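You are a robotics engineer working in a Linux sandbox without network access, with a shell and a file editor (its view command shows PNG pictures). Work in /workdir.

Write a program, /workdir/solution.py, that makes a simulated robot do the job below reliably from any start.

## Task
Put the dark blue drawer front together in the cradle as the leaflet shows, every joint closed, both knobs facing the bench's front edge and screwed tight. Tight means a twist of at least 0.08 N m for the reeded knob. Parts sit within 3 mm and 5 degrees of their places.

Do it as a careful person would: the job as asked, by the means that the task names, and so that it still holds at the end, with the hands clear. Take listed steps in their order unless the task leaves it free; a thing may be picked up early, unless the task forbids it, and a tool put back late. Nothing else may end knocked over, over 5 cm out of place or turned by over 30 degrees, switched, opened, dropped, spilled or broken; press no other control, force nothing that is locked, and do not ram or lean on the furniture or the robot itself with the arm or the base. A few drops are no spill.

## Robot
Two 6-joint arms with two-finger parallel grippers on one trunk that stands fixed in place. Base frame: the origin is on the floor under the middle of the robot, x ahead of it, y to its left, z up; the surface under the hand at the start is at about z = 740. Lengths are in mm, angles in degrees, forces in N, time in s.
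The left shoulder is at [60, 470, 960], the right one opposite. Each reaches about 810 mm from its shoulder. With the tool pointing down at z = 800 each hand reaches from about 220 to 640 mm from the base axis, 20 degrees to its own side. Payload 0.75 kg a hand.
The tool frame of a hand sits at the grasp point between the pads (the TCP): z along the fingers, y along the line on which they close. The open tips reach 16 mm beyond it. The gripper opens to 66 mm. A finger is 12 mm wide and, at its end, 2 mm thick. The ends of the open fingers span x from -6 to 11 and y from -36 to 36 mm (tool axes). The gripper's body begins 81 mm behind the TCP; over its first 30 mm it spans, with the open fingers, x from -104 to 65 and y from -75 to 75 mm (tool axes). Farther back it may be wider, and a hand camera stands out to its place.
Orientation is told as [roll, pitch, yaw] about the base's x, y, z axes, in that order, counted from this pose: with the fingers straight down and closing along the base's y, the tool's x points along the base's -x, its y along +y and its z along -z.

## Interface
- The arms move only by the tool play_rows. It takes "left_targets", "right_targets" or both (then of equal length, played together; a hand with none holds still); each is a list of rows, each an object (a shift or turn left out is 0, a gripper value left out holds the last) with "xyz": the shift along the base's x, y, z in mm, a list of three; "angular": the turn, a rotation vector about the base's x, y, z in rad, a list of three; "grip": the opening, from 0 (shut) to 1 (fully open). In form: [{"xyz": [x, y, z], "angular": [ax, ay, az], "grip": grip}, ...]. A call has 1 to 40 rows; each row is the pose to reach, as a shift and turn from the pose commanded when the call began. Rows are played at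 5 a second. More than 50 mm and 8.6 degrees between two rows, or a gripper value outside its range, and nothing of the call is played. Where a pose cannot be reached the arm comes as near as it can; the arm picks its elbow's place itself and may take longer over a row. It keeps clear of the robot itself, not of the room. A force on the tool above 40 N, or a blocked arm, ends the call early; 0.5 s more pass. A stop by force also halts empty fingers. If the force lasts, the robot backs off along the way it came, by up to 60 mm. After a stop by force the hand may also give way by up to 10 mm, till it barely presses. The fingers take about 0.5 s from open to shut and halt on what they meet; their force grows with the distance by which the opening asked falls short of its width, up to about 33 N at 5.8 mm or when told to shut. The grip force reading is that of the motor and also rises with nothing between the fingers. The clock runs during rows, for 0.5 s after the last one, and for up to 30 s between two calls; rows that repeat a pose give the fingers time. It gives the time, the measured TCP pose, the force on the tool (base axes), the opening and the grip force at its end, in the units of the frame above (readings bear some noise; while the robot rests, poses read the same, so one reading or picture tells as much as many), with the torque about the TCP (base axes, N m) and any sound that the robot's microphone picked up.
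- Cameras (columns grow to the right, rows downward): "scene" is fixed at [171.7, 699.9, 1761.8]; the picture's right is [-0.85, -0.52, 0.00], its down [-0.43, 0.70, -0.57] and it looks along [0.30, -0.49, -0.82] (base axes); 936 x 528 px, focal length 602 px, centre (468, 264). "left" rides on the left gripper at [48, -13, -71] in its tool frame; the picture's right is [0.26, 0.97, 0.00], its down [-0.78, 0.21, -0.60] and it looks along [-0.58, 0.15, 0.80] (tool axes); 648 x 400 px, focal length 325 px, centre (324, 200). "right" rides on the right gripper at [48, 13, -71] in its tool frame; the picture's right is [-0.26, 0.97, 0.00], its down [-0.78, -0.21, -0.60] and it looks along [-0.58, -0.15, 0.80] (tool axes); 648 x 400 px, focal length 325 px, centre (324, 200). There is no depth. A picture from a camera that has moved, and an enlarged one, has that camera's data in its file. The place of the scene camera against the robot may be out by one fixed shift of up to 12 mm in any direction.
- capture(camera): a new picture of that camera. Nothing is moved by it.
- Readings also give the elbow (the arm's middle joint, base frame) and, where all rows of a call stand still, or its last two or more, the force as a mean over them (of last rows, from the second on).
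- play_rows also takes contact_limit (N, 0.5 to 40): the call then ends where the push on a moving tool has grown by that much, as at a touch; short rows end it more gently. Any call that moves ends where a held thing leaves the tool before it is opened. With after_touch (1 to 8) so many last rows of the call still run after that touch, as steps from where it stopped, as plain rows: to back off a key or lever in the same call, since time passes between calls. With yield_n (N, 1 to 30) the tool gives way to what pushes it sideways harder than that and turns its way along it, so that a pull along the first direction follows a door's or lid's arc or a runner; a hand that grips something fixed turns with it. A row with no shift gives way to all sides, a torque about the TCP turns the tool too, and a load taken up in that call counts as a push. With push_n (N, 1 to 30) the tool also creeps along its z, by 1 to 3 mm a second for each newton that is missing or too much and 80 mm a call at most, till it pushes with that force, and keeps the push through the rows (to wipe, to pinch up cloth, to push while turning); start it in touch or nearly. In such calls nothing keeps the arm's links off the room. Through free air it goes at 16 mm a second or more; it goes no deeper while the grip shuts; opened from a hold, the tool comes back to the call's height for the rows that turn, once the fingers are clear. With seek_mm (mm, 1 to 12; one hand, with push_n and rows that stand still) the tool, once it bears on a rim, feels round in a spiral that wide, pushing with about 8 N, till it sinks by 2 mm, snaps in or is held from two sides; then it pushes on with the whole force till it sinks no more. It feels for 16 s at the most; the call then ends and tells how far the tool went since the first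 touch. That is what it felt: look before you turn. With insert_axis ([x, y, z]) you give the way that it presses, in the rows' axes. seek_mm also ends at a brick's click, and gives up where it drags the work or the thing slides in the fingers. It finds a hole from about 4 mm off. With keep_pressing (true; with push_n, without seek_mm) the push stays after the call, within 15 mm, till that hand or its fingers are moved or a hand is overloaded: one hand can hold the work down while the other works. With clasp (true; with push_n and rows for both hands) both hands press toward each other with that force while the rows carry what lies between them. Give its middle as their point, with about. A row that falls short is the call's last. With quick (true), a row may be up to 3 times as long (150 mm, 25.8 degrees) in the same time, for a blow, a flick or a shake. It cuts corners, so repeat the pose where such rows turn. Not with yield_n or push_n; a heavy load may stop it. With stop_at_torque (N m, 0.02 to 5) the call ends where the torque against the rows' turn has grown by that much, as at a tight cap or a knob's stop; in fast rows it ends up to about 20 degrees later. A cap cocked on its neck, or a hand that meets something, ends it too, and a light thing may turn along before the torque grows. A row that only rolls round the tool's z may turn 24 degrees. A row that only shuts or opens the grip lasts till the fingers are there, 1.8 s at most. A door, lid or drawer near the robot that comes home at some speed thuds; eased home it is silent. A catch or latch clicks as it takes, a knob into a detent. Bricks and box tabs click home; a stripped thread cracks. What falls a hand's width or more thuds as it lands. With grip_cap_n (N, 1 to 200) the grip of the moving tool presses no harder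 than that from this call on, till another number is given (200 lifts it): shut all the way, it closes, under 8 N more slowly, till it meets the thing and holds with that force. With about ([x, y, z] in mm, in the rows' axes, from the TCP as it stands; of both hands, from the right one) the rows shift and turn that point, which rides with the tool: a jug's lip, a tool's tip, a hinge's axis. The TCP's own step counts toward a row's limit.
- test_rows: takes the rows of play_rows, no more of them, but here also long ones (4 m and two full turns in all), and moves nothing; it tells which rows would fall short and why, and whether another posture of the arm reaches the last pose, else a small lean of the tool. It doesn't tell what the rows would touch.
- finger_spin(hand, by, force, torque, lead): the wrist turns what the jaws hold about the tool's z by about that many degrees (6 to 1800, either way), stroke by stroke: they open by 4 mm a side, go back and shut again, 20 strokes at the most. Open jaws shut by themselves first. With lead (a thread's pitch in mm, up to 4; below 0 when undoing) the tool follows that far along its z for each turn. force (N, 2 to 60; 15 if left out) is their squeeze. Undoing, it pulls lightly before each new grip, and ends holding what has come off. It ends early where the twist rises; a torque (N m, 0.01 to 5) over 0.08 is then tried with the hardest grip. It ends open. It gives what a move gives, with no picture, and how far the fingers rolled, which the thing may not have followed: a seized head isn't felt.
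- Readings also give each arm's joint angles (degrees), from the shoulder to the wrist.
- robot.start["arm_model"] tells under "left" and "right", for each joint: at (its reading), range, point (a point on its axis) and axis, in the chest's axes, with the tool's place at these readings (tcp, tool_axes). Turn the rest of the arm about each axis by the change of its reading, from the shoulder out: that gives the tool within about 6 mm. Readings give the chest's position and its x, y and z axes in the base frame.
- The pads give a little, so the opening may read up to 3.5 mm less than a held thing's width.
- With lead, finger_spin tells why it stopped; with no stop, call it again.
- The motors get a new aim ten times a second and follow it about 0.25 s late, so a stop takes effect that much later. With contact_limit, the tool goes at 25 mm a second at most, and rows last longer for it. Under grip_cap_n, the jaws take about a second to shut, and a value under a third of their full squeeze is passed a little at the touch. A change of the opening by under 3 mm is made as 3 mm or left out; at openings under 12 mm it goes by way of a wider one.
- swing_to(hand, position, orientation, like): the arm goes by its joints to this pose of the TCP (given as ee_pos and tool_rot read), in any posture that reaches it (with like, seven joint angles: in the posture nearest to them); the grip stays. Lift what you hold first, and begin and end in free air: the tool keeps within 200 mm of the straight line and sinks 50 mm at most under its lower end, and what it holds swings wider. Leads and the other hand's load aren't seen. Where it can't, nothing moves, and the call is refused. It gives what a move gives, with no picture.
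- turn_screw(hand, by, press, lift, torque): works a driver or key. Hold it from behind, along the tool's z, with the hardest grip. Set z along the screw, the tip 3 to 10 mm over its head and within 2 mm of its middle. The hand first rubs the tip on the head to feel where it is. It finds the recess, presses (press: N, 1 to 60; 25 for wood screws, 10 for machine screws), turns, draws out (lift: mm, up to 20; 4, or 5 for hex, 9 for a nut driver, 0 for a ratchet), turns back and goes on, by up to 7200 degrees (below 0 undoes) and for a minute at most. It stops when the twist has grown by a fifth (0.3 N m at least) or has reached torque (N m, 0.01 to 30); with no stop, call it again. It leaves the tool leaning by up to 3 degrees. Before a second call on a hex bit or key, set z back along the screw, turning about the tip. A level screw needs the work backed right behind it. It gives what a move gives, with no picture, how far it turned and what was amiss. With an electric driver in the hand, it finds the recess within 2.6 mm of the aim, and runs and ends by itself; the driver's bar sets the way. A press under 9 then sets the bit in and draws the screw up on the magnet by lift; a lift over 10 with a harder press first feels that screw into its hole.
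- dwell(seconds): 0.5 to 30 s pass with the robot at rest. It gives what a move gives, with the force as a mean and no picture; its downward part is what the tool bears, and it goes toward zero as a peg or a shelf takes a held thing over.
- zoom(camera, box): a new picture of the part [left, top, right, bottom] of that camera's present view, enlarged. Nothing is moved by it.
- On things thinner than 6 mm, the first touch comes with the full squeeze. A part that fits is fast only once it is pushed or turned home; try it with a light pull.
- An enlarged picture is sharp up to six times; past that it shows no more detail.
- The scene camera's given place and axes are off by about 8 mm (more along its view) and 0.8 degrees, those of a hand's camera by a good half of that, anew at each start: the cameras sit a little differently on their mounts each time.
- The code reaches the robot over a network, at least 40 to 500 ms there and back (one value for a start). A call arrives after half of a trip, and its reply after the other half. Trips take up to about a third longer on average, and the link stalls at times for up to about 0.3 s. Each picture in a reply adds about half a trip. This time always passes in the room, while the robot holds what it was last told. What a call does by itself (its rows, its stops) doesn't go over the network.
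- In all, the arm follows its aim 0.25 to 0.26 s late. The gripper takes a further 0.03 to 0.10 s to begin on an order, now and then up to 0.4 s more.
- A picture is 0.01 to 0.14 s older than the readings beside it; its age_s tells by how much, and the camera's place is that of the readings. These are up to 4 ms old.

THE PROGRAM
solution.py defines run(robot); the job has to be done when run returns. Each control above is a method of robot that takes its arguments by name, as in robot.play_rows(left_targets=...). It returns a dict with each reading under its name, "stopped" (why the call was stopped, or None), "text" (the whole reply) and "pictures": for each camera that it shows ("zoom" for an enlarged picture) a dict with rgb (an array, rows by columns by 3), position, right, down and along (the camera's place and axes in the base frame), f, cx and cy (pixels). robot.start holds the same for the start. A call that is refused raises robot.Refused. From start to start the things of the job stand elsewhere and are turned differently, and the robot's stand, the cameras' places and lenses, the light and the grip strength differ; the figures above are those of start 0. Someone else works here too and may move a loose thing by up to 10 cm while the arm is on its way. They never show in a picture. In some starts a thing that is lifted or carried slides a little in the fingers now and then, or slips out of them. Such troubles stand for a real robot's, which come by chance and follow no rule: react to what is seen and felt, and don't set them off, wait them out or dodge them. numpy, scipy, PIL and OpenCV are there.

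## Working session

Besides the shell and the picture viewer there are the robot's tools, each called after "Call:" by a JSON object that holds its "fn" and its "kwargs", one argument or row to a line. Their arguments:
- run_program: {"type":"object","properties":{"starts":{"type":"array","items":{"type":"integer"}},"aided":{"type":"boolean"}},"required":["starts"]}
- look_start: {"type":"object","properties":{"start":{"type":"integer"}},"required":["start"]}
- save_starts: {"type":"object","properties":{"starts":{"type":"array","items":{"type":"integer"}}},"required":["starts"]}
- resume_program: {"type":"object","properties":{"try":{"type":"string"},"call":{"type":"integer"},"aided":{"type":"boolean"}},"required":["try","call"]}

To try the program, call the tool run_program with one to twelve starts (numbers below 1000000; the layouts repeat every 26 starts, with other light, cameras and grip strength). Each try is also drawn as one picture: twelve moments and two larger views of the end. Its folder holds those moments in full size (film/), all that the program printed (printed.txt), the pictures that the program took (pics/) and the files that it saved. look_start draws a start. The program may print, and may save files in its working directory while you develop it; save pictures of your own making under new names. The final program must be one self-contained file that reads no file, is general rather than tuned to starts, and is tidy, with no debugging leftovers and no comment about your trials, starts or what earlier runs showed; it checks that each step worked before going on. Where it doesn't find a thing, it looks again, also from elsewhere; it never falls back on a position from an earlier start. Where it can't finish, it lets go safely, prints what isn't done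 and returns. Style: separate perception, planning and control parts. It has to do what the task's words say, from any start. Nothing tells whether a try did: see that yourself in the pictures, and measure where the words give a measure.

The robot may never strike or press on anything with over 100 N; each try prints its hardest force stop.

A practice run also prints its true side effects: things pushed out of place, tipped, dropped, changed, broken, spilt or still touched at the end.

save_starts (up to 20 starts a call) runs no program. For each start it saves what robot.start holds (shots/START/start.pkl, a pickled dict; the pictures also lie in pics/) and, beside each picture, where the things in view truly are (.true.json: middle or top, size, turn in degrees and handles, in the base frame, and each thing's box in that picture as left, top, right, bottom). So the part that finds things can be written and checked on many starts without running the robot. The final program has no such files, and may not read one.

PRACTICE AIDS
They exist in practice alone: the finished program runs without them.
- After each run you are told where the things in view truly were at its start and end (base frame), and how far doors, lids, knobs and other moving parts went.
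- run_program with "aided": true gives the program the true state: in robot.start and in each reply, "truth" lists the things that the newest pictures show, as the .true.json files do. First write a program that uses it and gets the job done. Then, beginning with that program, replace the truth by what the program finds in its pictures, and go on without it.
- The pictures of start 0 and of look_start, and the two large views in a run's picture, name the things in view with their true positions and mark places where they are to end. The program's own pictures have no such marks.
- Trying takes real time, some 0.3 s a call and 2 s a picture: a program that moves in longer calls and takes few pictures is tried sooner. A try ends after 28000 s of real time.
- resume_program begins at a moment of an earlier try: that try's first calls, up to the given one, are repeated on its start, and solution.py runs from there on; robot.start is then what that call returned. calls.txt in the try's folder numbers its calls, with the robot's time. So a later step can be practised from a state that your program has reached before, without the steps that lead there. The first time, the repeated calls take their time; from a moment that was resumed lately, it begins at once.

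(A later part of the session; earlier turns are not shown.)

```bash
cd /workdir; cat dev/c_edges.py dev/d_belief.py
```

```text
# ======================================================================================
# Perception: pictures, and the edges that a model should show in them
# ======================================================================================


class Picture:
    """A picture as two channels, brightness and warmth (red less blue), in units of the bench's brightness."""

    def __init__(self, raw, balance=None):
        rgb = raw["rgb"].astype(np.float32)
        sparse = rgb[::4, ::4].reshape(-1, 3)
        level = sparse.mean(1)
        if balance is None:
            light = sparse[(level >= np.percentile(level, 75)) & (sparse.max(1) < 252)]
            balance = np.median(light / light.mean(1, keepdims=True), axis=0) if len(light) else np.ones(3)
        self.balance = balance
        mix = np.array([[1 / 3, 1 / 3, 1 / 3], [1, 0, -1], [-0.5, 1, -0.5]]) / balance
        mix /= max(np.percentile(level, 90), 110)
        self.channels = cv2.GaussianBlur(cv2.transform(rgb, mix.astype(np.float32)), (0, 0), 0.7)
        self.f, self.centre = raw["f"], np.array([raw["cx"], raw["cy"]]) - 0.5
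        self.size = np.array(rgb.shape[1::-1])

    def pixels(self, camera, points):
        """Where points appear for a camera pose, and their depths."""
        local = (np.asarray(points) - camera[:3, 3]) @ camera[:3, :3]
        return self.f * local[..., :2] / np.maximum(local[..., 2:], 1e-3) + self.centre, local[..., 2]

    def rays(self, camera, pixels):
        """The lines of sight through pixels, scaled to a depth of 1."""
        flat = (pixels - self.centre) / self.f
        return np.concatenate([flat, np.ones_like(flat[..., :1])], axis=-1) @ camera[:3, :3].T

    def shows(self, pixels, margin=0):
        return np.all((pixels >= margin) & (pixels <= self.size - 1 - margin), axis=-1)

    def read(self, pixels):
        return cv2.remap(self.channels, pixels.astype(np.float32), None, cv2.INTER_LINEAR,
                         borderMode=cv2.BORDER_REPLICATE)


def first_hits(eye, rays, placed):
    """For rays from the eye: the depth, body number, solid number and material of what each meets first."""
    depth = np.full(len(rays), np.inf)
    body, part, material = np.full((3, len(rays)), -1)
    directions = unit(rays)
    for b, (T, shape) in enumerate(placed):
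        origin = (eye - T[:3, 3]) @ T[:3, :3]
        local = None
        for k, solid in enumerate(shape.solids):
            to_centre = T[:3, :3] @ (solid.centre - origin)
            beyond = to_centre @ to_centre - solid.radius ** 2
            near = np.flatnonzero(directions @ to_centre > (np.sqrt(beyond) if beyond > 0 else -np.inf))
            if not len(near):
                continue
            if local is None:
                local = rays @ T[:3, :3]
            slope = solid.planes[:, :3] @ local[near].T
            slope[slope == 0] = 1e-12
            t = -(solid.planes[:, :3] @ origin + solid.planes[:, 3])[:, None] / slope
            enter = np.where(slope < 0, t, -np.inf).max(0)
            hit = (enter < np.where(slope > 0, t, np.inf).min(0)) & (enter > 0) & (enter < depth[near])
            near = near[hit]
            depth[near], body[near], part[near], material[near] = enter[hit], b, k, solid.material
    return depth, body, part, material


class Edges:
    """Points on the visible edges of some bodies in one picture, and what the picture shows across them."""

    CANDIDATES = 3

    def __init__(self, picture, camera, placed, wanted, spacing):
        self.picture = picture
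        rows = np.vstack([np.zeros((0, 12))] + [self._sample(camera, *placed[b], b, spacing) for b in wanted])
        self.local, points, tangents = rows[:, 0:3], rows[:, 3:6], rows[:, 6:9]
        self.body, solid, crease = rows[:, 9].astype(int), rows[:, 10].astype(int), rows[:, 11] > 0
        self.pixels, self.depth = picture.pixels(camera, points)
        along = unit(picture.pixels(camera, points + 0.1 * tangents)[0] - self.pixels)
        self.normal = np.c_[along[:, 1], -along[:, 0]]
        keep = self._classify(camera, placed, points, solid, crease)
        for name in ("local", "body", "pixels", "depth", "normal", "weights", "blur", "firm", "sure"):
            setattr(self, name, getattr(self, name)[keep])

    def _sample(self, camera, T, shape, number, spacing):
        """Rows of local point, point, tangent, body, solid and crease flag, evenly spaced in the picture."""
        picture = self.picture
        relative = inverse(camera) @ T
        sight = unit(inverse(relative)[:3, 3] - (shape.starts + shape.ends) / 2)
        a, b = (sight * shape.normal_a).sum(1), (sight * shape.normal_b).sum(1)
        shown = np.where((a > b)[:, None], shape.normal_a, shape.normal_b)
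        mirroring = (np.abs(shown).max(1) > 0.999) & (np.maximum(a, b) < 0.17) & (np.maximum(a, b) > 0.03) & shape.glossy
        chosen = np.flatnonzero(np.where(shape.is_crease, np.minimum(a, b) > 0.08, (a * b < 0) & ~mirroring))
        flip = np.sign((cross(shape.normal_a + shape.normal_b, shape.ends - shape.starts) * -sight).sum(1))[chosen]
        start, end = shape.starts[chosen], shape.ends[chosen]
        p, q = apply(relative, start), apply(relative, end)
        low, high = -picture.centre / picture.f, (picture.size - 1 - picture.centre) / picture.f
        walls = np.array([[1, 0, -low[0]], [0, 1, -low[1]], [-1, 0, high[0]], [0, -1, high[1]]])
        dp, dq = p @ walls.T, q @ walls.T
        crossing = dp / np.where(dp == dq, 1e-12, dp - dq)
        t0, t1 = np.where(dp < 0, crossing, 0).max(1), np.where(dq < 0, crossing, 1).min(1)
        inside = (t0 < t1) & ~((dp < 0) & (dq < 0)).any(1)
        p, q = p + t0[:, None] * (q - p), p + t1[:, None] * (q - p)
        zp, zq = np.maximum(p[:, 2], 1e-3), np.maximum(q[:, 2], 1e-3)
        length = picture.f * np.linalg.norm(p[:, :2] / zp[:, None] - q[:, :2] / zq[:, None], axis=1)
        count = np.where(inside, length / spacing + (chosen * 0.618) % 1, 0).astype(int)
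        edge = np.repeat(np.arange(len(count)), count)
        s = (np.arange(len(edge)) - np.repeat(np.cumsum(count) - count, count) + 0.5) / count[edge]
        s = s * zp[edge] / (s * zp[edge] + (1 - s) * zq[edge])
        span = (end - start)[edge]
        local = start[edge] + (t0[edge] + s * (t1 - t0)[edge])[:, None] * span
        tangents = unit(span) @ T[:3, :3].T * np.where(flip[edge] < 0, -1, 1)[:, None]
        return np.c_[local, apply(T, local), tangents, np.full(len(edge), number),
                     shape.owner[chosen][edge], shape.is_crease[chosen][edge]]

    def _classify(self, camera, placed, points, solid, crease):
        """Finds what lies on both sides of each point, and from that the change of colour to expect."""
        n = len(points)
        side = np.vstack([self.pixels - 1.5 * self.normal, self.pixels + 3.0 * self.normal])
        depth, body, part, material = first_hits(camera[:3, 3], self.picture.rays(camera, side), placed)
        own = (body == np.tile(self.body, 2)) & (part == np.tile(solid, 2))
        inner, outer, behind = material[:n], material[n:], depth[n:] - self.depth
        slack = 2 + 8 * self.depth / self.picture.f
        keep = own[:n] & self.picture.shows(self.pixels, 3) & np.where(crease, own[n:], behind > -slack)
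        keep &= crease | (inner != outer) | (behind > 5)
        self.weights = CONTRAST[inner, outer]
        self.firm = self.weights.any(1)
        keep &= self.firm | np.isin(inner, (PAINT, WOOD))
        self.blur = np.where(crease, 0.5, np.where(self.firm, 0.08, 0.3))
        self.blur[(behind < slack) & ~crease] = 0.4
        self.sure = self.firm & ~((outer == WOOD) & (behind < 45))
        return keep

    def strength(self, change):
        """How well changes of colour (one row of them for each point) agree with the expected ones."""
        expected = (change * self.weights[:, None]).sum(-1)
        return np.where(self.firm[:, None], expected, 1.2 * np.hypot(change[..., 0], change[..., 1]))

    def search(self, reach, spacing):
        """Finds the clearest few edges within reach (pixels) along each point's normal."""
        steps = np.arange(-reach - 2, reach + 3)
        line = self.pixels[:, None] + steps[:, None] * self.normal[:, None]
        along = (self.normal[:, ::-1] * (1, -1))[:, None] * min(spacing / 4, 2.0)
        profile = sum(self.picture.read(line + k * along) for k in (-1, 0, 1)) / 3
        response = self.strength(profile[:, 2:] - profile[:, :-2])
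        before, here, after = response[:, :-2], response[:, 1:-1], response[:, 2:]
        peak = (here >= before) & (here > after) & (here > 0.035) & self.picture.shows(line[:, 2:-2], 1)
        score = np.where(peak, here, 0)
        best = np.argsort(-score, axis=1)[:, :self.CANDIDATES]
        fraction = 0.5 * (after - before) / np.maximum(2 * here - before - after, 1e-6)
        self.offsets = np.take_along_axis(steps[2:-2] + np.clip(fraction, -0.5, 0.5), best, 1)
        score = np.take_along_axis(score, best, 1)
        self.scores = np.minimum(score / 0.12, 1) * score / np.maximum(score[:, :1], 1e-6)

    def linearise(self, camera, poses):
        """Each point's shift in the picture since it was sampled, and the twist rates of both its coordinates."""
        points = np.zeros_like(self.local)
        for b in np.unique(self.body):
            points[self.body == b] = apply(poses[b], self.local[self.body == b])
        pixels, depth = self.picture.pixels(camera, points)
        flat = (pixels - self.picture.centre) / self.picture.f
        rate = (camera[:3, :2].T - flat[:, :, None] * camera[:3, 2]) * (self.picture.f / depth)[:, None, None]
        return pixels - self.pixels, np.concatenate([cross(points[:, None], rate), rate], axis=-1)

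    def misfit(self, shift, tolerance):
        """The way from each point to its likeliest edge, in pixels, and how far that edge is trusted."""
        ways = self.offsets - (shift * self.normal).sum(1)[:, None]
        trust = self.scores / (1 + (ways / tolerance[:, None]) ** 2) ** 2
        best = trust.argmax(1)[:, None]
        return np.take_along_axis(ways, best, 1)[:, 0], np.take_along_axis(trust, best, 1)[:, 0]


# ======================================================================================
# Perception: the joint estimate of all poses and of the robot's own errors
# ======================================================================================


def as_root(sigma):
    """A root of a covariance, from standard deviations or as it is given."""
    return np.diag(sigma) if np.ndim(sigma) == 1 else sigma


def spread(turn, shift, axes=np.eye(3)):
    """A root of a pose's covariance, from its deviations (degrees and mm) about and along some axes."""
    root = np.zeros((6, 6))
    root[:3, :3], root[3:, 3:] = axes * np.multiply(turn, DEG), axes * shift
    return root


class Belief:
    """Named values (poses or vectors) with one covariance. A pose varies by a turn and shift in its own axes."""

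    def __init__(self):
        self.values, self.slots, self.cov = {}, {}, np.zeros((0, 0))

    def put(self, name, value, sigma):
        """Sets a value that owes nothing to the others."""
        self.drop(name)
        root = as_root(sigma)
        n, size = len(self.cov), len(root)
        self.values[name], self.slots[name] = value, slice(n, n + size)
        self.cov = np.pad(self.cov, (0, size))
        self.cov[n:, n:] = root @ root.T

    def drop(self, name):
        if name in self.slots:
            gone = self.slots.pop(name)
            size = gone.stop - gone.start
            del self.values[name]
            self.cov = np.delete(np.delete(self.cov, gone, 0), gone, 1)
            self.slots = {key: slice(s.start - size, s.stop - size) if s.start > gone.start else s
                          for key, s in self.slots.items()}

    def loosen(self, name, sigma):
        root = as_root(sigma)
        self.cov[self.slots[name], self.slots[name]] += root @ root.T

    def turn(self, name, by):
        """Gives a pose other axes of its own."""
        slot, change = self.slots[name], twists(inverse(by))
        self.values[name] = self.values[name] @ by
        self.cov[slot, :] = change @ self.cov[slot, :]
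        self.cov[:, slot] = self.cov[:, slot] @ change.T

    def fade(self, name, keep, sigma):
        """Keeps only a share of what is known of a vector that is otherwise as uncertain as sigma."""
        slot = self.slots[name]
        self.values[name] = keep * self.values[name]
        self.cov[slot, :] *= keep[:, None]
        self.cov[:, slot] *= keep
        self.loosen(name, sigma * np.sqrt(1 - keep ** 2))

    def varied(self, step):
        values = {}
        for name, value in self.values.items():
            part = step[self.slots[name]]
            values[name] = value + part if value.ndim == 1 else value @ pose(rotation(part[:3]), part[3:])
        return values

    def state(self):
        return dict(self.values), dict(self.slots), self.cov.copy()

    def restore(self, state):
        self.values, self.slots, self.cov = dict(state[0]), dict(state[1]), state[2].copy()

    def locate(self, frame, values=None, known=None):
        """A frame's pose, and its twist for a change of each of the belief's numbers."""
        known = {} if known is None else known
        if frame not in known:
            if frame is None:
                known[frame] = np.eye(4), np.zeros((6, len(self.cov)))
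            else:
                values = values or self.values
                known[frame] = frame.place(values, self.slots, *self.locate(frame.parent, values, known))
        return known[frame]

    def pose(self, frame):
        return self.locate(frame)[0]

    def relative(self, frame, against):
        """A frame's pose in another, and the rates of its turn about and shift along its own axes."""
        (T, J), (base, base_rates) = self.locate(frame), self.locate(against)
        return inverse(base) @ T, np.linalg.solve(twists(T), J - base_rates)

    def doubt(self, frame, against=None):
        """The covariance of a frame's pose in another."""
        rates = self.relative(frame, against)[1]
        return rates @ self.cov @ rates.T

    def observe(self, frame, against, measured, sigma):
        """Takes in a measurement of a frame's pose in another."""
        T, rates = self.relative(frame, against)
        error = inverse(T) @ measured
        gain = self.cov @ rates.T @ np.linalg.inv(rates @ self.cov @ rates.T + as_root(sigma) @ as_root(sigma).T)
        self.values = self.varied(gain @ np.r_[rotation_vector(error[:3, :3]), error[:3, 3]])
        self.cov = self.cov - gain @ rates @ self.cov
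        self.cov = (self.cov + self.cov.T) / 2


class Frame:
    """A frame that stands in its parent (None: the base) at a pose of the belief."""

    def __init__(self, name, parent=None):
        self.name, self.parent = name, parent

    def place(self, values, slots, T, J):
        T, J = T @ values[self.name], J.copy()
        J[:, slots[self.name]] += twists(T)
        return T, J


class Fixed:
    """A frame at a known pose in its parent."""

    def __init__(self, T, parent=None):
        self.T, self.parent = T, parent

    def place(self, values, slots, T, J):
        return T @ self.T, J


class ToolFrame:
    """The true tool frame of an arm at some joint readings.

    The arm's errors are offsets and give of the joints and a shift of the shoulder; `play` names
    the small errors of the joints that change with every move.
    """

    ERRORS = np.r_[np.array([0.9, 0.5, 0.5, 2.6, 0.8, 1.4]) * DEG, np.array([0.05, 0.12, 0.5, 0.4]) * DEG, 3, 3, 3]
    PLAY = np.array([0.06, 0.06, 0.08, 0.14, 0.08, 0.14]) * DEG
    parent = None

    def __init__(self, hand, play, q, torques):
        self.hand, self.play, self.q, self.torques = hand, play, q, torques

    def slack(self, values, torques):
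        """How far the joints truly are from their readings."""
        errors = values[self.hand]
        return errors[:6] + np.r_[0, errors[6:10], 0] * torques + values[self.play]

    def place(self, values, slots, T, J):
        posture = Posture(self.hand, self.q + self.slack(values, self.torques))
        rates, J = posture.twists(), J.copy()
        J[:, slots[self.hand]] = np.c_[rates, (rates * self.torques)[:, 1:5], np.eye(6)[:, 3:]]
        J[:, slots[self.play]] = rates
        return shifted(posture.tool, values[self.hand][10:]), J


class View:
    """A picture with its camera's frame and the (frame, shape) pairs of all that may show in it."""

    def __init__(self, picture, camera, bodies):
        self.picture, self.camera, self.bodies = picture, camera, bodies

    def with_bodies(self, bodies):
        return View(self.picture, self.camera, self.bodies + bodies)


class Fit:
    """Moves the belief till the edges of the wanted frames lie on the edges in the views."""

    INDEPENDENT_POINTS = 30

    def __init__(self, belief, views, wanted, spacing=9):
        self.belief, self.views, self.wanted, self.spacing = belief, views, wanted, spacing
        self.prior = np.linalg.inv(belief.cov)
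        self.root = np.linalg.cholesky(belief.cov)
        self.step = np.zeros(len(belief.cov))
        self.information = self.prior
        self.counts = {frame: np.zeros(2) for frame in wanted}

    def run(self, sweep=True):
        self._sample()
        if sweep and self._sweep():
            self._sample()
        for reach, tolerances in ((8, (4.0, 2.5, 1.5)), (4, (1.2, 0.8, 0.7))):
            if reach == 4:
                self._sample()
            for edges in self.edges:
                edges.search(reach, self.spacing)
            for tolerance in tolerances:
                self._descend(tolerance)
        return self

    def support(self, frame):
        """The share of a frame's expected strong edge points that were found in place, and their number."""
        found, expected = self.counts[frame]
        return found / max(expected, 1), expected

    def surprise(self):
        return np.sqrt(self.step @ self.prior @ self.step)

    def accept(self):
        self.belief.values = self.belief.varied(self.step)
        cov = np.linalg.inv(self.information)
        self.belief.cov = (cov + cov.T) / 2

    def _placed(self):
        values, known = self.belief.varied(self.step), {}
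        return lambda frame: self.belief.locate(frame, values, known)

    def _sample(self):
        locate = self._placed()
        self.seen, self.edges = [], []
        for view in self.views:
            wanted = [b for b, (frame, _) in enumerate(view.bodies) if frame in self.wanted]
            placed = [(locate(frame)[0], shape) for frame, shape in view.bodies]
            edges = Edges(view.picture, locate(view.camera)[0], placed, wanted, self.spacing)
            if len(edges.body):
                self.seen.append(view)
                self.edges.append(edges)

    def _linearise(self, view, edges, locate):
        numbers = np.unique(edges.body)
        camera, camera_rate = locate(view.camera)
        shift, rates = edges.linearise(camera, {b: locate(view.bodies[b][0])[0] for b in numbers})
        return shift, rates, {b: locate(view.bodies[b][0])[1] - camera_rate for b in numbers}

    def _sweep(self):
        """Tries a grid along the belief's three most telling doubts; True if that moved the estimate."""
        locate, movers = self._placed(), []
        for view, edges in zip(self.seen, self.edges):
            _, rates, relative = self._linearise(view, edges, locate)
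            mover = np.zeros((len(rates), 2, len(self.step)))
            for b, J in relative.items():
                mover[edges.body == b] = rates[edges.body == b] @ (J @ self.root)
            movers.append(mover)
        if not movers:
            return False
        across = np.vstack([np.einsum("nc,nck->nk", e.normal, m) for e, m in zip(self.edges, movers)])
        _, sizes, modes = np.linalg.svd(across, full_matrices=False)
        sizes = sizes[:3] / np.sqrt(len(across))
        if sizes[0] < 2:
            return False
        pitch = max(1.5, (np.prod(np.maximum(6 * sizes, 2)) / 2500) ** (1 / len(sizes)))
        ticks = [np.arange(-int(3 * s / pitch), int(3 * s / pitch) + 1) * pitch / max(s, 1e-6) for s in sizes]
        grid = np.array(list(itertools.product(*ticks)))
        grid = grid[(grid ** 2).sum(1) < 10]
        score, count = np.zeros(len(grid)), 0
        for edges, mover in zip(self.edges, movers):
            places = edges.pixels[:, None] + np.einsum("nck,gk->ngc", mover @ modes[:len(sizes)].T, grid)
            half = edges.normal[:, None] * (0.8 + pitch * 0.8)
            change = edges.picture.read(places + half) - edges.picture.read(places - half)
            score += np.clip(edges.strength(change), 0, np.where(edges.firm, 0.3, 0.1)[:, None]).sum(0)
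            count += len(places)
        best = np.argmax(score / count - 0.002 * (grid ** 2).sum(1))
        self.step = self.step + self.root @ (grid[best] @ modes[:len(sizes)])
        return True

    def _descend(self, tolerance):
        locate = self._placed()
        information, pull = self.prior.copy(), -self.prior @ self.step
        self.counts = {frame: np.zeros(2) for frame in self.wanted}
        for view, edges in zip(self.seen, self.edges):
            shift, rates, relative = self._linearise(view, edges, locate)
            rows = np.einsum("nc,nck->nk", edges.normal, rates)
            noise = np.hypot(0.4, edges.blur * edges.picture.f / edges.depth)
            ways, trust = edges.misfit(shift, np.hypot(tolerance, 2 * noise))
            weight = trust / noise ** 2
            for b, J in relative.items():
                own = edges.body == b
                weighted = rows[own].T * weight[own] * min(1, self.INDEPENDENT_POINTS / own.sum())
                information += J.T @ (weighted @ rows[own]) @ J
                pull += J.T @ (weighted @ ways[own])
                self.counts[view.bodies[b][0]] += (trust[own & edges.sure] > 0.2).sum(), (own & edges.sure).sum()
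        self.information = information
        self.step = self.step + np.linalg.solve(information, pull)
```

```bash
cd /workdir; cat dev/e_search.py dev/f_scene.py
```

```text
# ======================================================================================
# Perception: finding things anywhere on the bench
# ======================================================================================


def silhouette(picture, camera, placed):
    """A mask of the pixels that some (pose, shape) pairs cover."""
    mask = np.zeros(picture.size[::-1], np.uint8)
    for T, shape in placed:
        for solid in shape.solids:
            points = apply(inverse(camera) @ T, solid.points)
            a, b = points[solid.edges[:, 0]], points[solid.edges[:, 1]]
            cut = (a[:, 2] < 20) != (b[:, 2] < 20)
            share = (20 - a[cut, 2:]) / (b[cut, 2:] - a[cut, 2:])
            points = np.vstack([points[points[:, 2] >= 20], a[cut] + share * (b[cut] - a[cut])])
            if len(points) > 2:
                pixels = np.clip(picture.pixels(np.eye(4), points)[0], -30000, 30000).astype(np.int32)
                cv2.fillConvexPoly(mask, cv2.convexHull(pixels), 1)
    return mask


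class BenchMap:
    """Some pictures laid over the bench: at a chosen height, where it shows paint, wood, brass or paper."""

    CELL = 3.0
    XS, YS = np.arange(BENCH_FRONT - 30, 830, CELL), np.arange(-780, 820, CELL)

    def __init__(self, sights):
        """Each sight is a picture, its camera's pose and the mask of what hides the bench in it."""
        self.layers, self.maps = [], {}
        grid = self._grid(BENCH_Z)[15::6, ::6]
        for picture, camera, hidden in sights:
            free = 1 - cv2.dilate(hidden, np.ones((7, 7), np.uint8))
            pixels, depth = picture.pixels(camera, grid)
            pixels = pixels[picture.shows(pixels) & (depth > 0)].astype(int)
            pixels = pixels[free[pixels[:, 1], pixels[:, 0]] > 0]
            if len(pixels) > 5:
                colours = self._colours(picture.channels, picture.channels[pixels[:, 1], pixels[:, 0]])
                self.layers.append((picture, camera, colours * free[..., None]))

    @staticmethod
    def _colours(channels, samples):
        bench = np.median(samples[samples[:, 0] >= np.median(samples[:, 0])], axis=0)
        light = channels[..., 0] / bench[0]
        warmth = channels[..., 1] / (channels[..., 0] + 0.02) - bench[1] / (bench[0] + 0.02)
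        green = channels[..., 2] / (channels[..., 0] + 0.02) - bench[2] / (bench[0] + 0.02)
        paint = np.clip((-warmth - 0.1) / 0.1, 0, 1) * (light < 0.8) * (green < 0.15)
        wood = np.clip((warmth - 0.12) / 0.1, 0, 1) * (light > 0.35)
        brass = np.clip((warmth - 0.55) / 0.2, 0, 1) * (light > 0.1)
        paper = np.clip((-warmth - 0.05) / 0.03, 0, 1)
        return np.dstack([paint, wood * (1 - brass), brass, paper, np.ones_like(light)]).astype(np.float32)

    def _grid(self, height):
        return np.stack([*np.meshgrid(self.XS, self.YS, indexing="ij"), np.full((len(self.XS), len(self.YS)), height)], -1)

    def at(self, height):
        """Maps of the four colours from -1 (not there) through 0 (unseen) to 1."""
        if height not in self.maps:
            grid, total = self._grid(height), 0
            for picture, camera, colours in self.layers:
                pixels, depth = picture.pixels(camera, grid)
                steepness = (camera[2, 3] - height) / np.linalg.norm(grid - camera[:3, 3], axis=-1)
                weight = (depth > 0) * np.maximum(steepness, 0) ** 4 * np.minimum(picture.f / np.abs(depth), 1)
                total = total + weight[..., None] * cv2.remap(colours, pixels.astype(np.float32), None, cv2.INTER_LINEAR)
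            total = total + np.zeros((*grid.shape[:2], 5))
            self.maps[height] = ((2 * total[..., :4] - total[..., 4:]) / (total[..., 4:] + 0.003)).astype(np.float32)
        return self.maps[height]

    def bare(self):
        """Where the bench was seen with nothing on it or near."""
        return cv2.erode((self.at(BENCH_Z + 10)[..., :3].max(-1) < -0.3).astype(np.uint8), np.ones((5, 5), np.uint8))

    def leaflet(self, middle):
        """The points of the bench that the leaflet covers or hides."""
        grid = self._grid(BENCH_Z)
        paper = (self.at(BENCH_Z)[..., 3] > 0.2) & (np.abs(grid[..., 1] - middle) < 720) & (grid[..., 0] > 400)
        paper = cv2.morphologyEx(paper.astype(np.uint8), cv2.MORPH_OPEN, np.ones((7, 7), np.uint8))
        return grid[paper > 0]

    def match(self, pattern, count):
        """The best few (score, pose) pairs of a pattern."""
        values = self.at(pattern.height)[..., pattern.colour]
        rows, columns = np.nonzero(cv2.erode(values, np.ones((3, 3))) > 0.3)
        if not len(rows):
            return []
        border = pattern.reach // 2
        top, left = max(rows.min() - border, 0), max(columns.min() - border, 0)
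        values = values[top:rows.max() + border + 1, left:columns.max() + border + 1]
        scores = np.array([cv2.filter2D(values, -1, kernel, borderType=cv2.BORDER_CONSTANT)
                           for kernel in pattern.kernels])
        best, turn, found = scores.max(0), scores.argmax(0), []
        for _ in range(count):
            i, j = np.unravel_index(best.argmax(), best.shape)
            place = pose(rot_z(pattern.turns[turn[i, j]]), (self.XS[top + i], self.YS[left + j], BENCH_Z))
            found.append((best[i, j], place @ pattern.rest))
            cv2.circle(best, (int(j), int(i)), int(pattern.apart / self.CELL), -1.0, -1)
        return found


class Pattern:
    """What a thing shows from above when it rests in some way: patches of its colour, and a rim without."""

    def __init__(self, kind, attitude, lift, height, colour, patches, turns, apart, least=0.4):
        self.kind, self.colour, self.apart, self.least = kind, colour, apart, least
        self.rest, self.height, self.turns = pose(attitude, lift * EZ), BENCH_Z + height, np.array(turns) * DEG
        self.reach = int(max(np.hypot(abs(x) + a / 2 + 12, abs(y) + b / 2 + 12) for x, y, a, b in patches) / BenchMap.CELL)
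        ticks = np.arange(-self.reach, self.reach + 1) * BenchMap.CELL
        xs, ys = np.meshgrid(ticks, ticks, indexing="ij")
        self.kernels = [self._kernel(xs * np.cos(t) + ys * np.sin(t), ys * np.cos(t) - xs * np.sin(t), patches)
                        for t in self.turns]

    @staticmethod
    def _kernel(xs, ys, patches):
        def area(x, y, a, b):
            cover = (np.clip((a / 2 - np.abs(xs - x)) / BenchMap.CELL + 0.5, 0, 1)
                     * np.clip((b / 2 - np.abs(ys - y)) / BenchMap.CELL + 0.5, 0, 1))
            return cover / cover.sum()

        kernel = 0
        for x, y, a, b in patches:
            rim = sum(area(x + s * (a / 2 + 6), y, 8, b) + area(x, y + s * (b / 2 + 6), a, 8) for s in (-1, 1))
            kernel = kernel + (area(x, y, a - 2, b - 2) / 2 - rim / 8) / len(patches)
        return kernel.astype(np.float32)


FACE_UP = rot_y(np.pi / 2)
PATTERNS = {
    "cradle": [Pattern(CRADLE, np.eye(3), 0, 34, 1,
                       [(0, s * 190, 60, 20) for s in (-1, 1)]
                       + [(t * 20.5, s * 125, 20, 70) for s in (-1, 1) for t in (-1, 1)], range(-40, 41, 2), 100, 0.15)],
    "rail": [Pattern(RAIL, np.eye(3), 22.5, 45, 0, [(0, 0, 20, 360)], range(-90, 90, 2), 25),
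             Pattern(RAIL, FACE_UP, 10, 20, 0, [(0, 0, 45, 360)], range(-90, 90, 2), 40)],
    "panel": [Pattern(PANEL, FACE_UP, 10, 14, 0, [(0, 0, 118, 130)], range(-90, 90, 4), 80)],
    "upright": [Pattern(MUNTIN, FACE_UP, 10, 20, 0, [(0, 0, 100, 45)], range(-90, 90, 5), 40),
                Pattern(MUNTIN, rot_x(np.pi / 2), 22.5, 45, 0, [(0, 0, 20, 100)], range(-90, 90, 5), 25)],
    "knob": [Pattern(KNOB, FACE_UP, 0, 20, 2, [(0, 0, 26, 26)], (0, 45), 25)],
}


# ======================================================================================
# Perception: the scene as it is known
# ======================================================================================


class Thing:
    """A thing of the job. It lies loose, is held by a hand, or is placed in the cradle."""

    def __init__(self, name, family, kind):
        self.name, self.family, self.kind, self.frame = name, family, kind, Frame(name)
        self.holder, self.grasp, self.attitude, self.placed = None, None, None, False
        self.grooves, self.identified = {}, family not in ("rail", "upright")


class Scene:
    """The things, the arms' true postures and the cameras' true places."""

    NUMBERS = {"rail": 2, "panel": 2, "upright": 3, "cradle": 1, "knob": 2}
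    SCENE_CAMERA = spread(0.8, (10, 10, 16))

    def __init__(self, start):
        self.belief, self.things = Belief(), []
        self.names, self.balances = itertools.count(), {}
        self.tools, self.opening, self.q = {}, {}, {}
        for hand in SIDE:
            self.belief.put(hand, np.zeros(13), ToolFrame.ERRORS)
            self.belief.put(hand + " play", np.zeros(6), ToolFrame.PLAY)
            self.belief.put(hand + " camera", nominal_mount(hand), spread(0.4, (2.8, 2.8, 4.5)))
            self.tools[hand] = ToolFrame(hand, hand + " play", joint_angles(hand, tool_reading(start, hand)), 0)
        self.belief.put("scene camera", camera_reading(start["pictures"]["scene"]), self.SCENE_CAMERA)

    def read(self, q, opening):
        """Takes in the arms' readings."""
        self.opening = dict(opening)
        for hand, tool in self.tools.items():
            travel = np.abs(q[hand] - tool.q)
            if travel.max() > 0.2 * DEG:
                self.belief.fade(tool.play, np.exp(-travel / (8 * DEG) - travel.max()), ToolFrame.PLAY)
                self.belief.loosen(hand, 0.02 * np.sqrt(min(travel.max(), 1)) * ToolFrame.ERRORS)
            tool.q, tool.torques = q[hand], Posture(hand, q[hand]).weight_torques(*self.load(hand))

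    @property
    def cradle(self):
        return next((thing for thing in self.things if thing.kind is CRADLE), None)

    def held(self, hand):
        return next((thing for thing in self.things if thing.holder == hand), None)

    def load(self, hand):
        thing = self.held(hand)
        return (thing.kind.mass, self.belief.values[thing.name][:3, 3]) if thing else (0.0, np.zeros(3))

    def pose(self, thing):
        return self.belief.pose(thing.frame)

    def tool(self, hand):
        return self.belief.pose(self.tools[hand])

    def camera(self, name):
        return Frame(name + " camera", self.tools.get(name))

    def readings_for(self, hand, tool):
        """The joint readings at which the tool truly has this pose; None if it is out of reach."""
        q = joint_angles(hand, shifted(tool, -self.belief.values[hand][10:]))
        if q is None:
            return None
        return q - self.tools[hand].slack(self.belief.values, Posture(hand, q).weight_torques(*self.load(hand)))

    def loose(self, family=None):
        return [t for t in self.things if not (t.placed or t.holder) and family in (None, t.family)]

    def missing(self):
        return [family for family, number in self.NUMBERS.items()
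                if sum(thing.family == family for thing in self.things) < number]

    def add(self, family, kind, T, sigma):
        thing = Thing(f"{family} {next(self.names)}", family, kind)
        self.belief.put(thing.name, T, sigma)
        self.things.append(thing)
        return thing

    def remove(self, thing):
        """Forgets a thing, and whatever sits on it."""
        for child in [t for t in self.things if t.frame.parent is thing.frame]:
            self.remove(child)
        self.things.remove(thing)
        self.belief.drop(thing.name)

    def turn(self, thing, by):
        """Gives a held thing other axes, in which it looks the same."""
        self.belief.turn(thing.name, by)
        thing.grasp, thing.attitude = thing.grasp.turned(inverse(by)), thing.attitude @ by[:3, :3]

    def attach(self, thing, parent, T, sigma):
        thing.frame.parent = parent
        self.belief.put(thing.name, T, sigma)

    def hold(self, hand, thing, grasp):
        """Notes that a hand has shut on a thing, which squares it and centres it between the pads."""
        T = self.belief.relative(thing.frame, self.tools[hand])[0]
        closing, spot = T[:3, :3] @ grasp.tool[:3, 1], apply(T, grasp.tool[:3, 3])
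        if thing.kind is KNOB or grasp.swivels:
            closing, spot = unit(EY - T[1, 0] * T[:3, 0]), apply(T, grasp.tool[0, 3] * EX)
        square = rotation(cross(closing, EY))
        T = pose(square @ T[:3, :3], square @ (T[:3, 3] - spot) + spot * (1, 0, 1))
        if not thing.holder:
            thing.attitude = self.pose(thing)[:3, :3]
        thing.holder, thing.grasp, thing.placed = hand, grasp, False
        self.attach(thing, self.tools[hand], T, spread((1.2, 1.5, 1.2), (1.5, 0.8, 1.5), T[:3, :3].T))

    def let_go(self, thing):
        """Notes that a thing now rests on the bench."""
        thing.holder = thing.grasp = None
        self.attach(thing, None, self.pose(thing), spread(1, 1.2))

    def seat(self, thing, base, offset):
        """Notes that a thing now sits in its joint on another, though perhaps not quite home."""
        thing.holder, thing.grasp, thing.placed = None, None, True
        self.attach(thing, base.frame, offset, spread(0.6, (0.5, 0.7, 2.5)))

    def sway(self):
        """Notes that the front may have leant over a little in its cradle."""
        for thing in self.things:
            if thing.placed and thing.frame.parent is self.cradle.frame:
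                self.belief.loosen(thing.name, 1.5 * DEG * np.c_[[0, 1, 0, 8, 0, 0]])

    # Views

    def robot_bodies(self, tools):
        bodies = []
        for hand, tool in tools.items():
            posture = Posture(hand, tool.q)
            bodies += [(Fixed(pose(None, side * self.opening[hand] / 2 * EY), tool), shape)
                       for side, shape in FINGERS.items()]
            bodies += [(tool, HAND_BODY), (Fixed(posture.fore_frame), FOREARM_BODY),
                       (Fixed(posture.upper_frame), UPPER_ARM_BODY)]
        return bodies + [(None, ROBOT_BASE), (None, BENCH_TOP)]

    def view(self, camera, raw, zoomed=False, lasting=False):
        """A view of a new picture. A lasting one stays valid when the arms have moved on."""
        picture = Picture(raw, self.balances.get(camera) if zoomed else None)
        self.balances[camera] = picture.balance
        tools = self.tools
        if lasting:
            tools = {hand: ToolFrame(hand, tool.play, tool.q, tool.torques) for hand, tool in tools.items()}
            if camera in tools:
                tools[camera].play = f"past play {next(self.names)}"
                self.belief.put(tools[camera].play, np.zeros(6), ToolFrame.PLAY)
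        return View(picture, Frame(camera + " camera", tools.get(camera)), self.robot_bodies(tools))

    def forget_views(self):
        for name in [name for name in self.belief.values if name.startswith("past play")]:
            self.belief.drop(name)

    def bodies(self):
        return [(thing.frame, thing.kind.shape) for thing in self.things]

    def fit(self, views, things, sweep=True):
        bodies = self.bodies()
        return Fit(self.belief, [view.with_bodies(bodies) for view in views], [t.frame for t in things]).run(sweep)

    def place_camera(self, hand, view):
        """Finds where a hand's camera truly sits, from the fingers that it sees."""
        fingers = [frame for frame, shape in view.bodies
                   if shape in FINGERS.values() and frame.parent is view.camera.parent]
        name = hand + " camera"
        for scale in (1.0, 0.3):
            self.belief.put(name, self.belief.values[name], scale * spread(0.4, (2.8, 2.8, 4.5)))
            fit = Fit(self.belief, [view], fingers, 12).run()
            fit.accept()
        self.belief.loosen(name, spread(0.1, 0.3))
        return min(fit.support(finger)[0] for finger in fingers) > 0.5

    def track(self, views, watched):
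        """Takes in some views; returns those of the watched things that they don't show where they should be."""
        rest = [thing for thing in self.things if thing not in watched]
        fit = self.fit(views, rest)
        found, expected = sum(fit.counts.values(), np.zeros(2))
        if found >= 0.5 * expected:
            fit.accept()
            for thing in self.loose():
                if thing in rest and fit.support(thing.frame)[0] < 0.25 and 20 < fit.support(thing.frame)[1] < found:
                    self.remove(thing)
        return [thing for thing in watched if not self._follow(views, thing)]

    def _follow(self, views, thing):
        """Finds a thing again that may have slid a little, or else by more."""
        best = (0.55, False, self.belief.state())
        before = best[2]
        for turn, shift, handicap in ((0.4, 0.4, 0), (5, 5, 0.12)):
            self.belief.restore(before)
            if thing.holder:
                sigma = spread((0.3 * turn, turn, 0.3 * turn), (shift, 0.2 * shift, shift),
                               self.belief.values[thing.name][:3, :3].T)
                sigma = np.c_[sigma, 2 * turn * DEG * thing.grasp.swivels * np.eye(6)[0]]
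            else:
                sigma = spread((0.4 * turn, 0.4 * turn, turn), shift, self.pose(thing)[:3, :3].T)
            self.belief.loosen(thing.name, sigma)
            fit = self.fit(views, [thing])
            share, count = fit.support(thing.frame)
            if count <= 8:
                share = 0.86 * bool(thing.holder or thing.placed)
            if share - handicap > best[0]:
                fit.accept()
                best = (share - handicap, True, self.belief.state())
            if best[0] > 0.85:
                break
        self.belief.restore(best[2])
        return best[1]

    # Telling parts apart

    @staticmethod
    def narrow_face(thing, side):
        """A narrow long face of a rail or upright: its normal and a grid of points across and along it."""
        normal, along = (side * EZ, 130 * EY) if thing.family == "rail" else (side * EY, 40 * EZ)
        return normal, 22.5 * normal + np.arange(-8, 9)[:, None, None] * EX + np.linspace(-1, 1, 15)[:, None] * along

    def read_grooves(self, view, thing):
        """Notes for each narrow face that the view shows well whether it has the dark stripe of a groove."""
        T, camera = self.pose(thing), self.belief.pose(view.camera)
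        placed = [(self.belief.pose(frame), shape) for frame, shape in self.bodies() + view.bodies]
        for side in (-1, 1):
            normal, points = self.narrow_face(thing, side)
            pixels, depth = view.picture.pixels(camera, apply(T, points))
            lips = pixels[[0, -1]].reshape(-1, 2)
            met = first_hits(camera[:3, 3], view.picture.rays(camera, lips), placed)[0]
            shown = ((np.abs(met - depth[[0, -1]].ravel()) < 2) & view.picture.shows(lips, 2)).reshape(2, -1).all(0)
            sight = apply(inverse(T), camera[:3, 3]) - points[8]
            shown &= (np.abs(sight[:, 0]) < 1.6 * sight @ normal) & (np.linalg.norm(pixels[0] - pixels[-1], axis=1) > 11)
            if shown.sum() >= 4:
                profile = view.picture.read(pixels[:, shown])[..., 0].mean(1)
                dip = min(profile[k] / min(profile[1:k].max(), profile[k + 1:-1].max()) for k in range(4, 13))
                thing.grooves.setdefault(side, []).append(dip)

    def grooved(self, thing, side):
        """Whether a narrow face has a groove; None if that isn't known."""
        dip = np.median(thing.grooves.get(side, [0.6]))
        return None if 0.5 < dip < 0.7 else bool(dip < 0.6)

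    def identify(self):
        """Settles each rail's and upright's kind and which way round it lies; returns the faces still to be seen."""
        unseen = []
        for thing in self.loose("rail") + self.loose("upright"):
            faces = {side: self.grooved(thing, side) for side in (-1, 1)}
            kinds = [t.kind for t in self.things if t.family == "upright" and t is not thing and t.identified]
            one_groove = thing.family == "rail" or MUNTIN in kinds or False in faces.values()
            if thing.identified:
                continue
            if thing.family == "upright" and (all(faces.values()) or kinds.count(STILE) == 2):
                thing.kind, thing.identified = MUNTIN, True
            elif one_groove and faces[-1] != faces[1]:
                thing.kind, thing.identified = RAIL if thing.family == "rail" else STILE, True
                if faces[-1] or faces[1] is False:
                    self.belief.turn(thing.name, HALF_TURN_X)
            else:
                unseen += [(thing, side) for side in (-1, 1) if faces[side] is None or faces[-1] is faces[1] is False]
                continue
            return self.identify()
        return unseen

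    # Finding things

    def bench_map(self, views):
        sights = []
        for view in views:
            camera = self.belief.pose(view.camera)
            placed = [(self.belief.pose(frame), shape) for frame, shape in view.bodies + self.bodies()
                      if shape is not BENCH_TOP and shape is not CRADLE.shape]
            sights.append((view.picture, camera, silhouette(view.picture, camera, placed)))
        return BenchMap(sights)

    def relax(self, share):
        """Forgets a share of what is known of the cameras and of where things are."""
        for hand in SIDE:
            self.belief.loosen(hand, share * ToolFrame.ERRORS)
        self.belief.loosen("scene camera", share * self.SCENE_CAMERA)
        for thing in self.things:
            if thing.frame.parent is None:
                self.belief.loosen(thing.name, share * self._rest_doubt(thing.family, self.pose(thing), 5, 12))

    def align(self, view):
        """Corrects a camera's pose by the things known so far; False if it shows too little of them."""
        fit = self.fit([view], self.things)
        found, expected = sum(fit.counts.values(), np.zeros(2))
        if found < max(0.65 * expected, 25):
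            return False
        fit.accept()
        self.relax(0.1)
        return True

    def survey(self, views):
        """Finds what is missing, taking in each view as soon as known things tie it to the others."""
        tied, rest = [], list(views)
        while rest:
            fresh = [view for view in rest if self.align(view)] if self.things else rest[:1]
            if not fresh:
                break
            tied, rest = tied + fresh, [view for view in rest if view not in fresh]
            self._refit(tied)
            self.discover(tied if self.things else fresh)
        self._refit(tied)
        self.discover(tied)
        self._review(tied)
        return tied

    def _review(self, views):
        """Forgets each placed part that the views don't bear out, provided that it turns up elsewhere."""
        placed = [thing for thing in self.things if thing.placed and thing.kind is not CRADLE]
        fit = placed and self.fit(views, placed, False)
        for thing in placed:
            share, count = fit.support(thing.frame)
            if thing in self.things and share < 0.4 and count > 10:
                things, state = list(self.things), self.belief.state()
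                self.remove(thing)
                self.discover(views)
                if thing.family in self.missing():
                    self.things = things
                    self.belief.restore(state)

    def _refit(self, views):
        """Fits everything anew to some views, and forgets the loose things that they don't bear out."""
        if self.things:
            self.relax(0.5)
            fit = self.fit(views, self.things, False)
            fit.accept()
            for thing in self.loose():
                share, count = fit.support(thing.frame)
                if share < 0.7 and count > 8:
                    self.remove(thing)

    def discover(self, views):
        """Looks for all missing things in some views, the large ones first."""
        for family in self.missing():
            while family in self.missing():
                bench = self.bench_map(views)
                matches = sorted(((score, T, pattern.kind) for pattern in PATTERNS[family]
                                  for score, T in bench.match(pattern, 3) if score > pattern.least),
                                 key=lambda match: -match[0])
                best = (0.65, None)
                for _, T, kind in matches:
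                    for turn in (0, np.pi / 2) if kind is PANEL else (0,):
                        trial = self._try(views, family, kind, pose(rot_z(turn) @ T[:3, :3], T[:3, 3]))
                        best = max(best, trial, key=lambda b: b[0])
                    if best[0] > 0.9:
                        break
                if best[1] is None:
                    break
                self._adopt(views[0].camera, family, *best[1:])

    @staticmethod
    def _rest_doubt(family, T, turn, shift):
        tilt, up = {"panel": (5, 6), "cradle": (0.02, 0.05)}.get(family, (0.5, 0.5))
        return spread((tilt, tilt, turn), (shift, shift, up), T[:3, :3].T)

    def _try(self, views, family, kind, T):
        """How well a thing fits the views when it lies about like this: a score, its kind, pose and doubt."""
        before = self.belief.state()
        self.belief.cov *= 0.02
        thing = self.add(family, kind, T, self._rest_doubt(family, T, 2.5, 3.5))
        fit = self.fit(views, [thing]).run(False)
        fit.accept()
        share, count = fit.support(thing.frame)
        T, doubt = self.pose(thing), np.linalg.cholesky(self.belief.doubt(thing.frame))
        self.things.remove(thing)
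        self.belief.restore(before)
        return (kind is CRADLE or not self._occupied(kind, T)) * share * count / (count + 2), kind, T, doubt

    def _adopt(self, camera, family, kind, T, doubt):
        """Takes in a new thing, whose pose is known as that camera sees it."""
        thing = self.add(family, kind, T, self._rest_doubt(family, T, 15, 80))
        thing.placed = kind is CRADLE
        self.belief.observe(thing.frame, camera, inverse(self.belief.pose(camera)) @ T,
                            np.c_[2 * doubt, spread((3, 3, 0), (0, 0, 30), T[:3, :3].T)])
        self._lay_flat(thing)

    def _occupied(self, kind, T):
        points = apply(T, kind.blocks[0][0] + 0.5 * (kind.probes - kind.blocks[0][0]))
        return any(np.any(np.all(np.abs(apply(inverse(self.pose(thing)), points) - centre) < half, axis=1))
                   for thing in self.things if thing.kind is not CRADLE for centre, half in thing.kind.blocks[:1])

    def _lay_flat(self, thing):
        """Takes a part that lies nearly flat on the bench to lie exactly so."""
        T = self.pose(thing)
        up = np.round(T[2, :3])
        if T[2, :3] @ up > np.cos(1.5 * DEG) and np.abs(up).sum() == 1:
            flat = pose(rotation(cross(T[:3, :3] @ up, EZ)) @ T[:3, :3], T[:3, 3])
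            height = apply(flat, thing.kind.probes)[:, 2].min() - BENCH_Z
            if abs(height) < 2.5:
                self.belief.observe(thing.frame, None, shifted(flat, -height * EZ),
                                    spread((0.2, 0.2, 40), (50, 50, 0.3), T[:3, :3].T))
```

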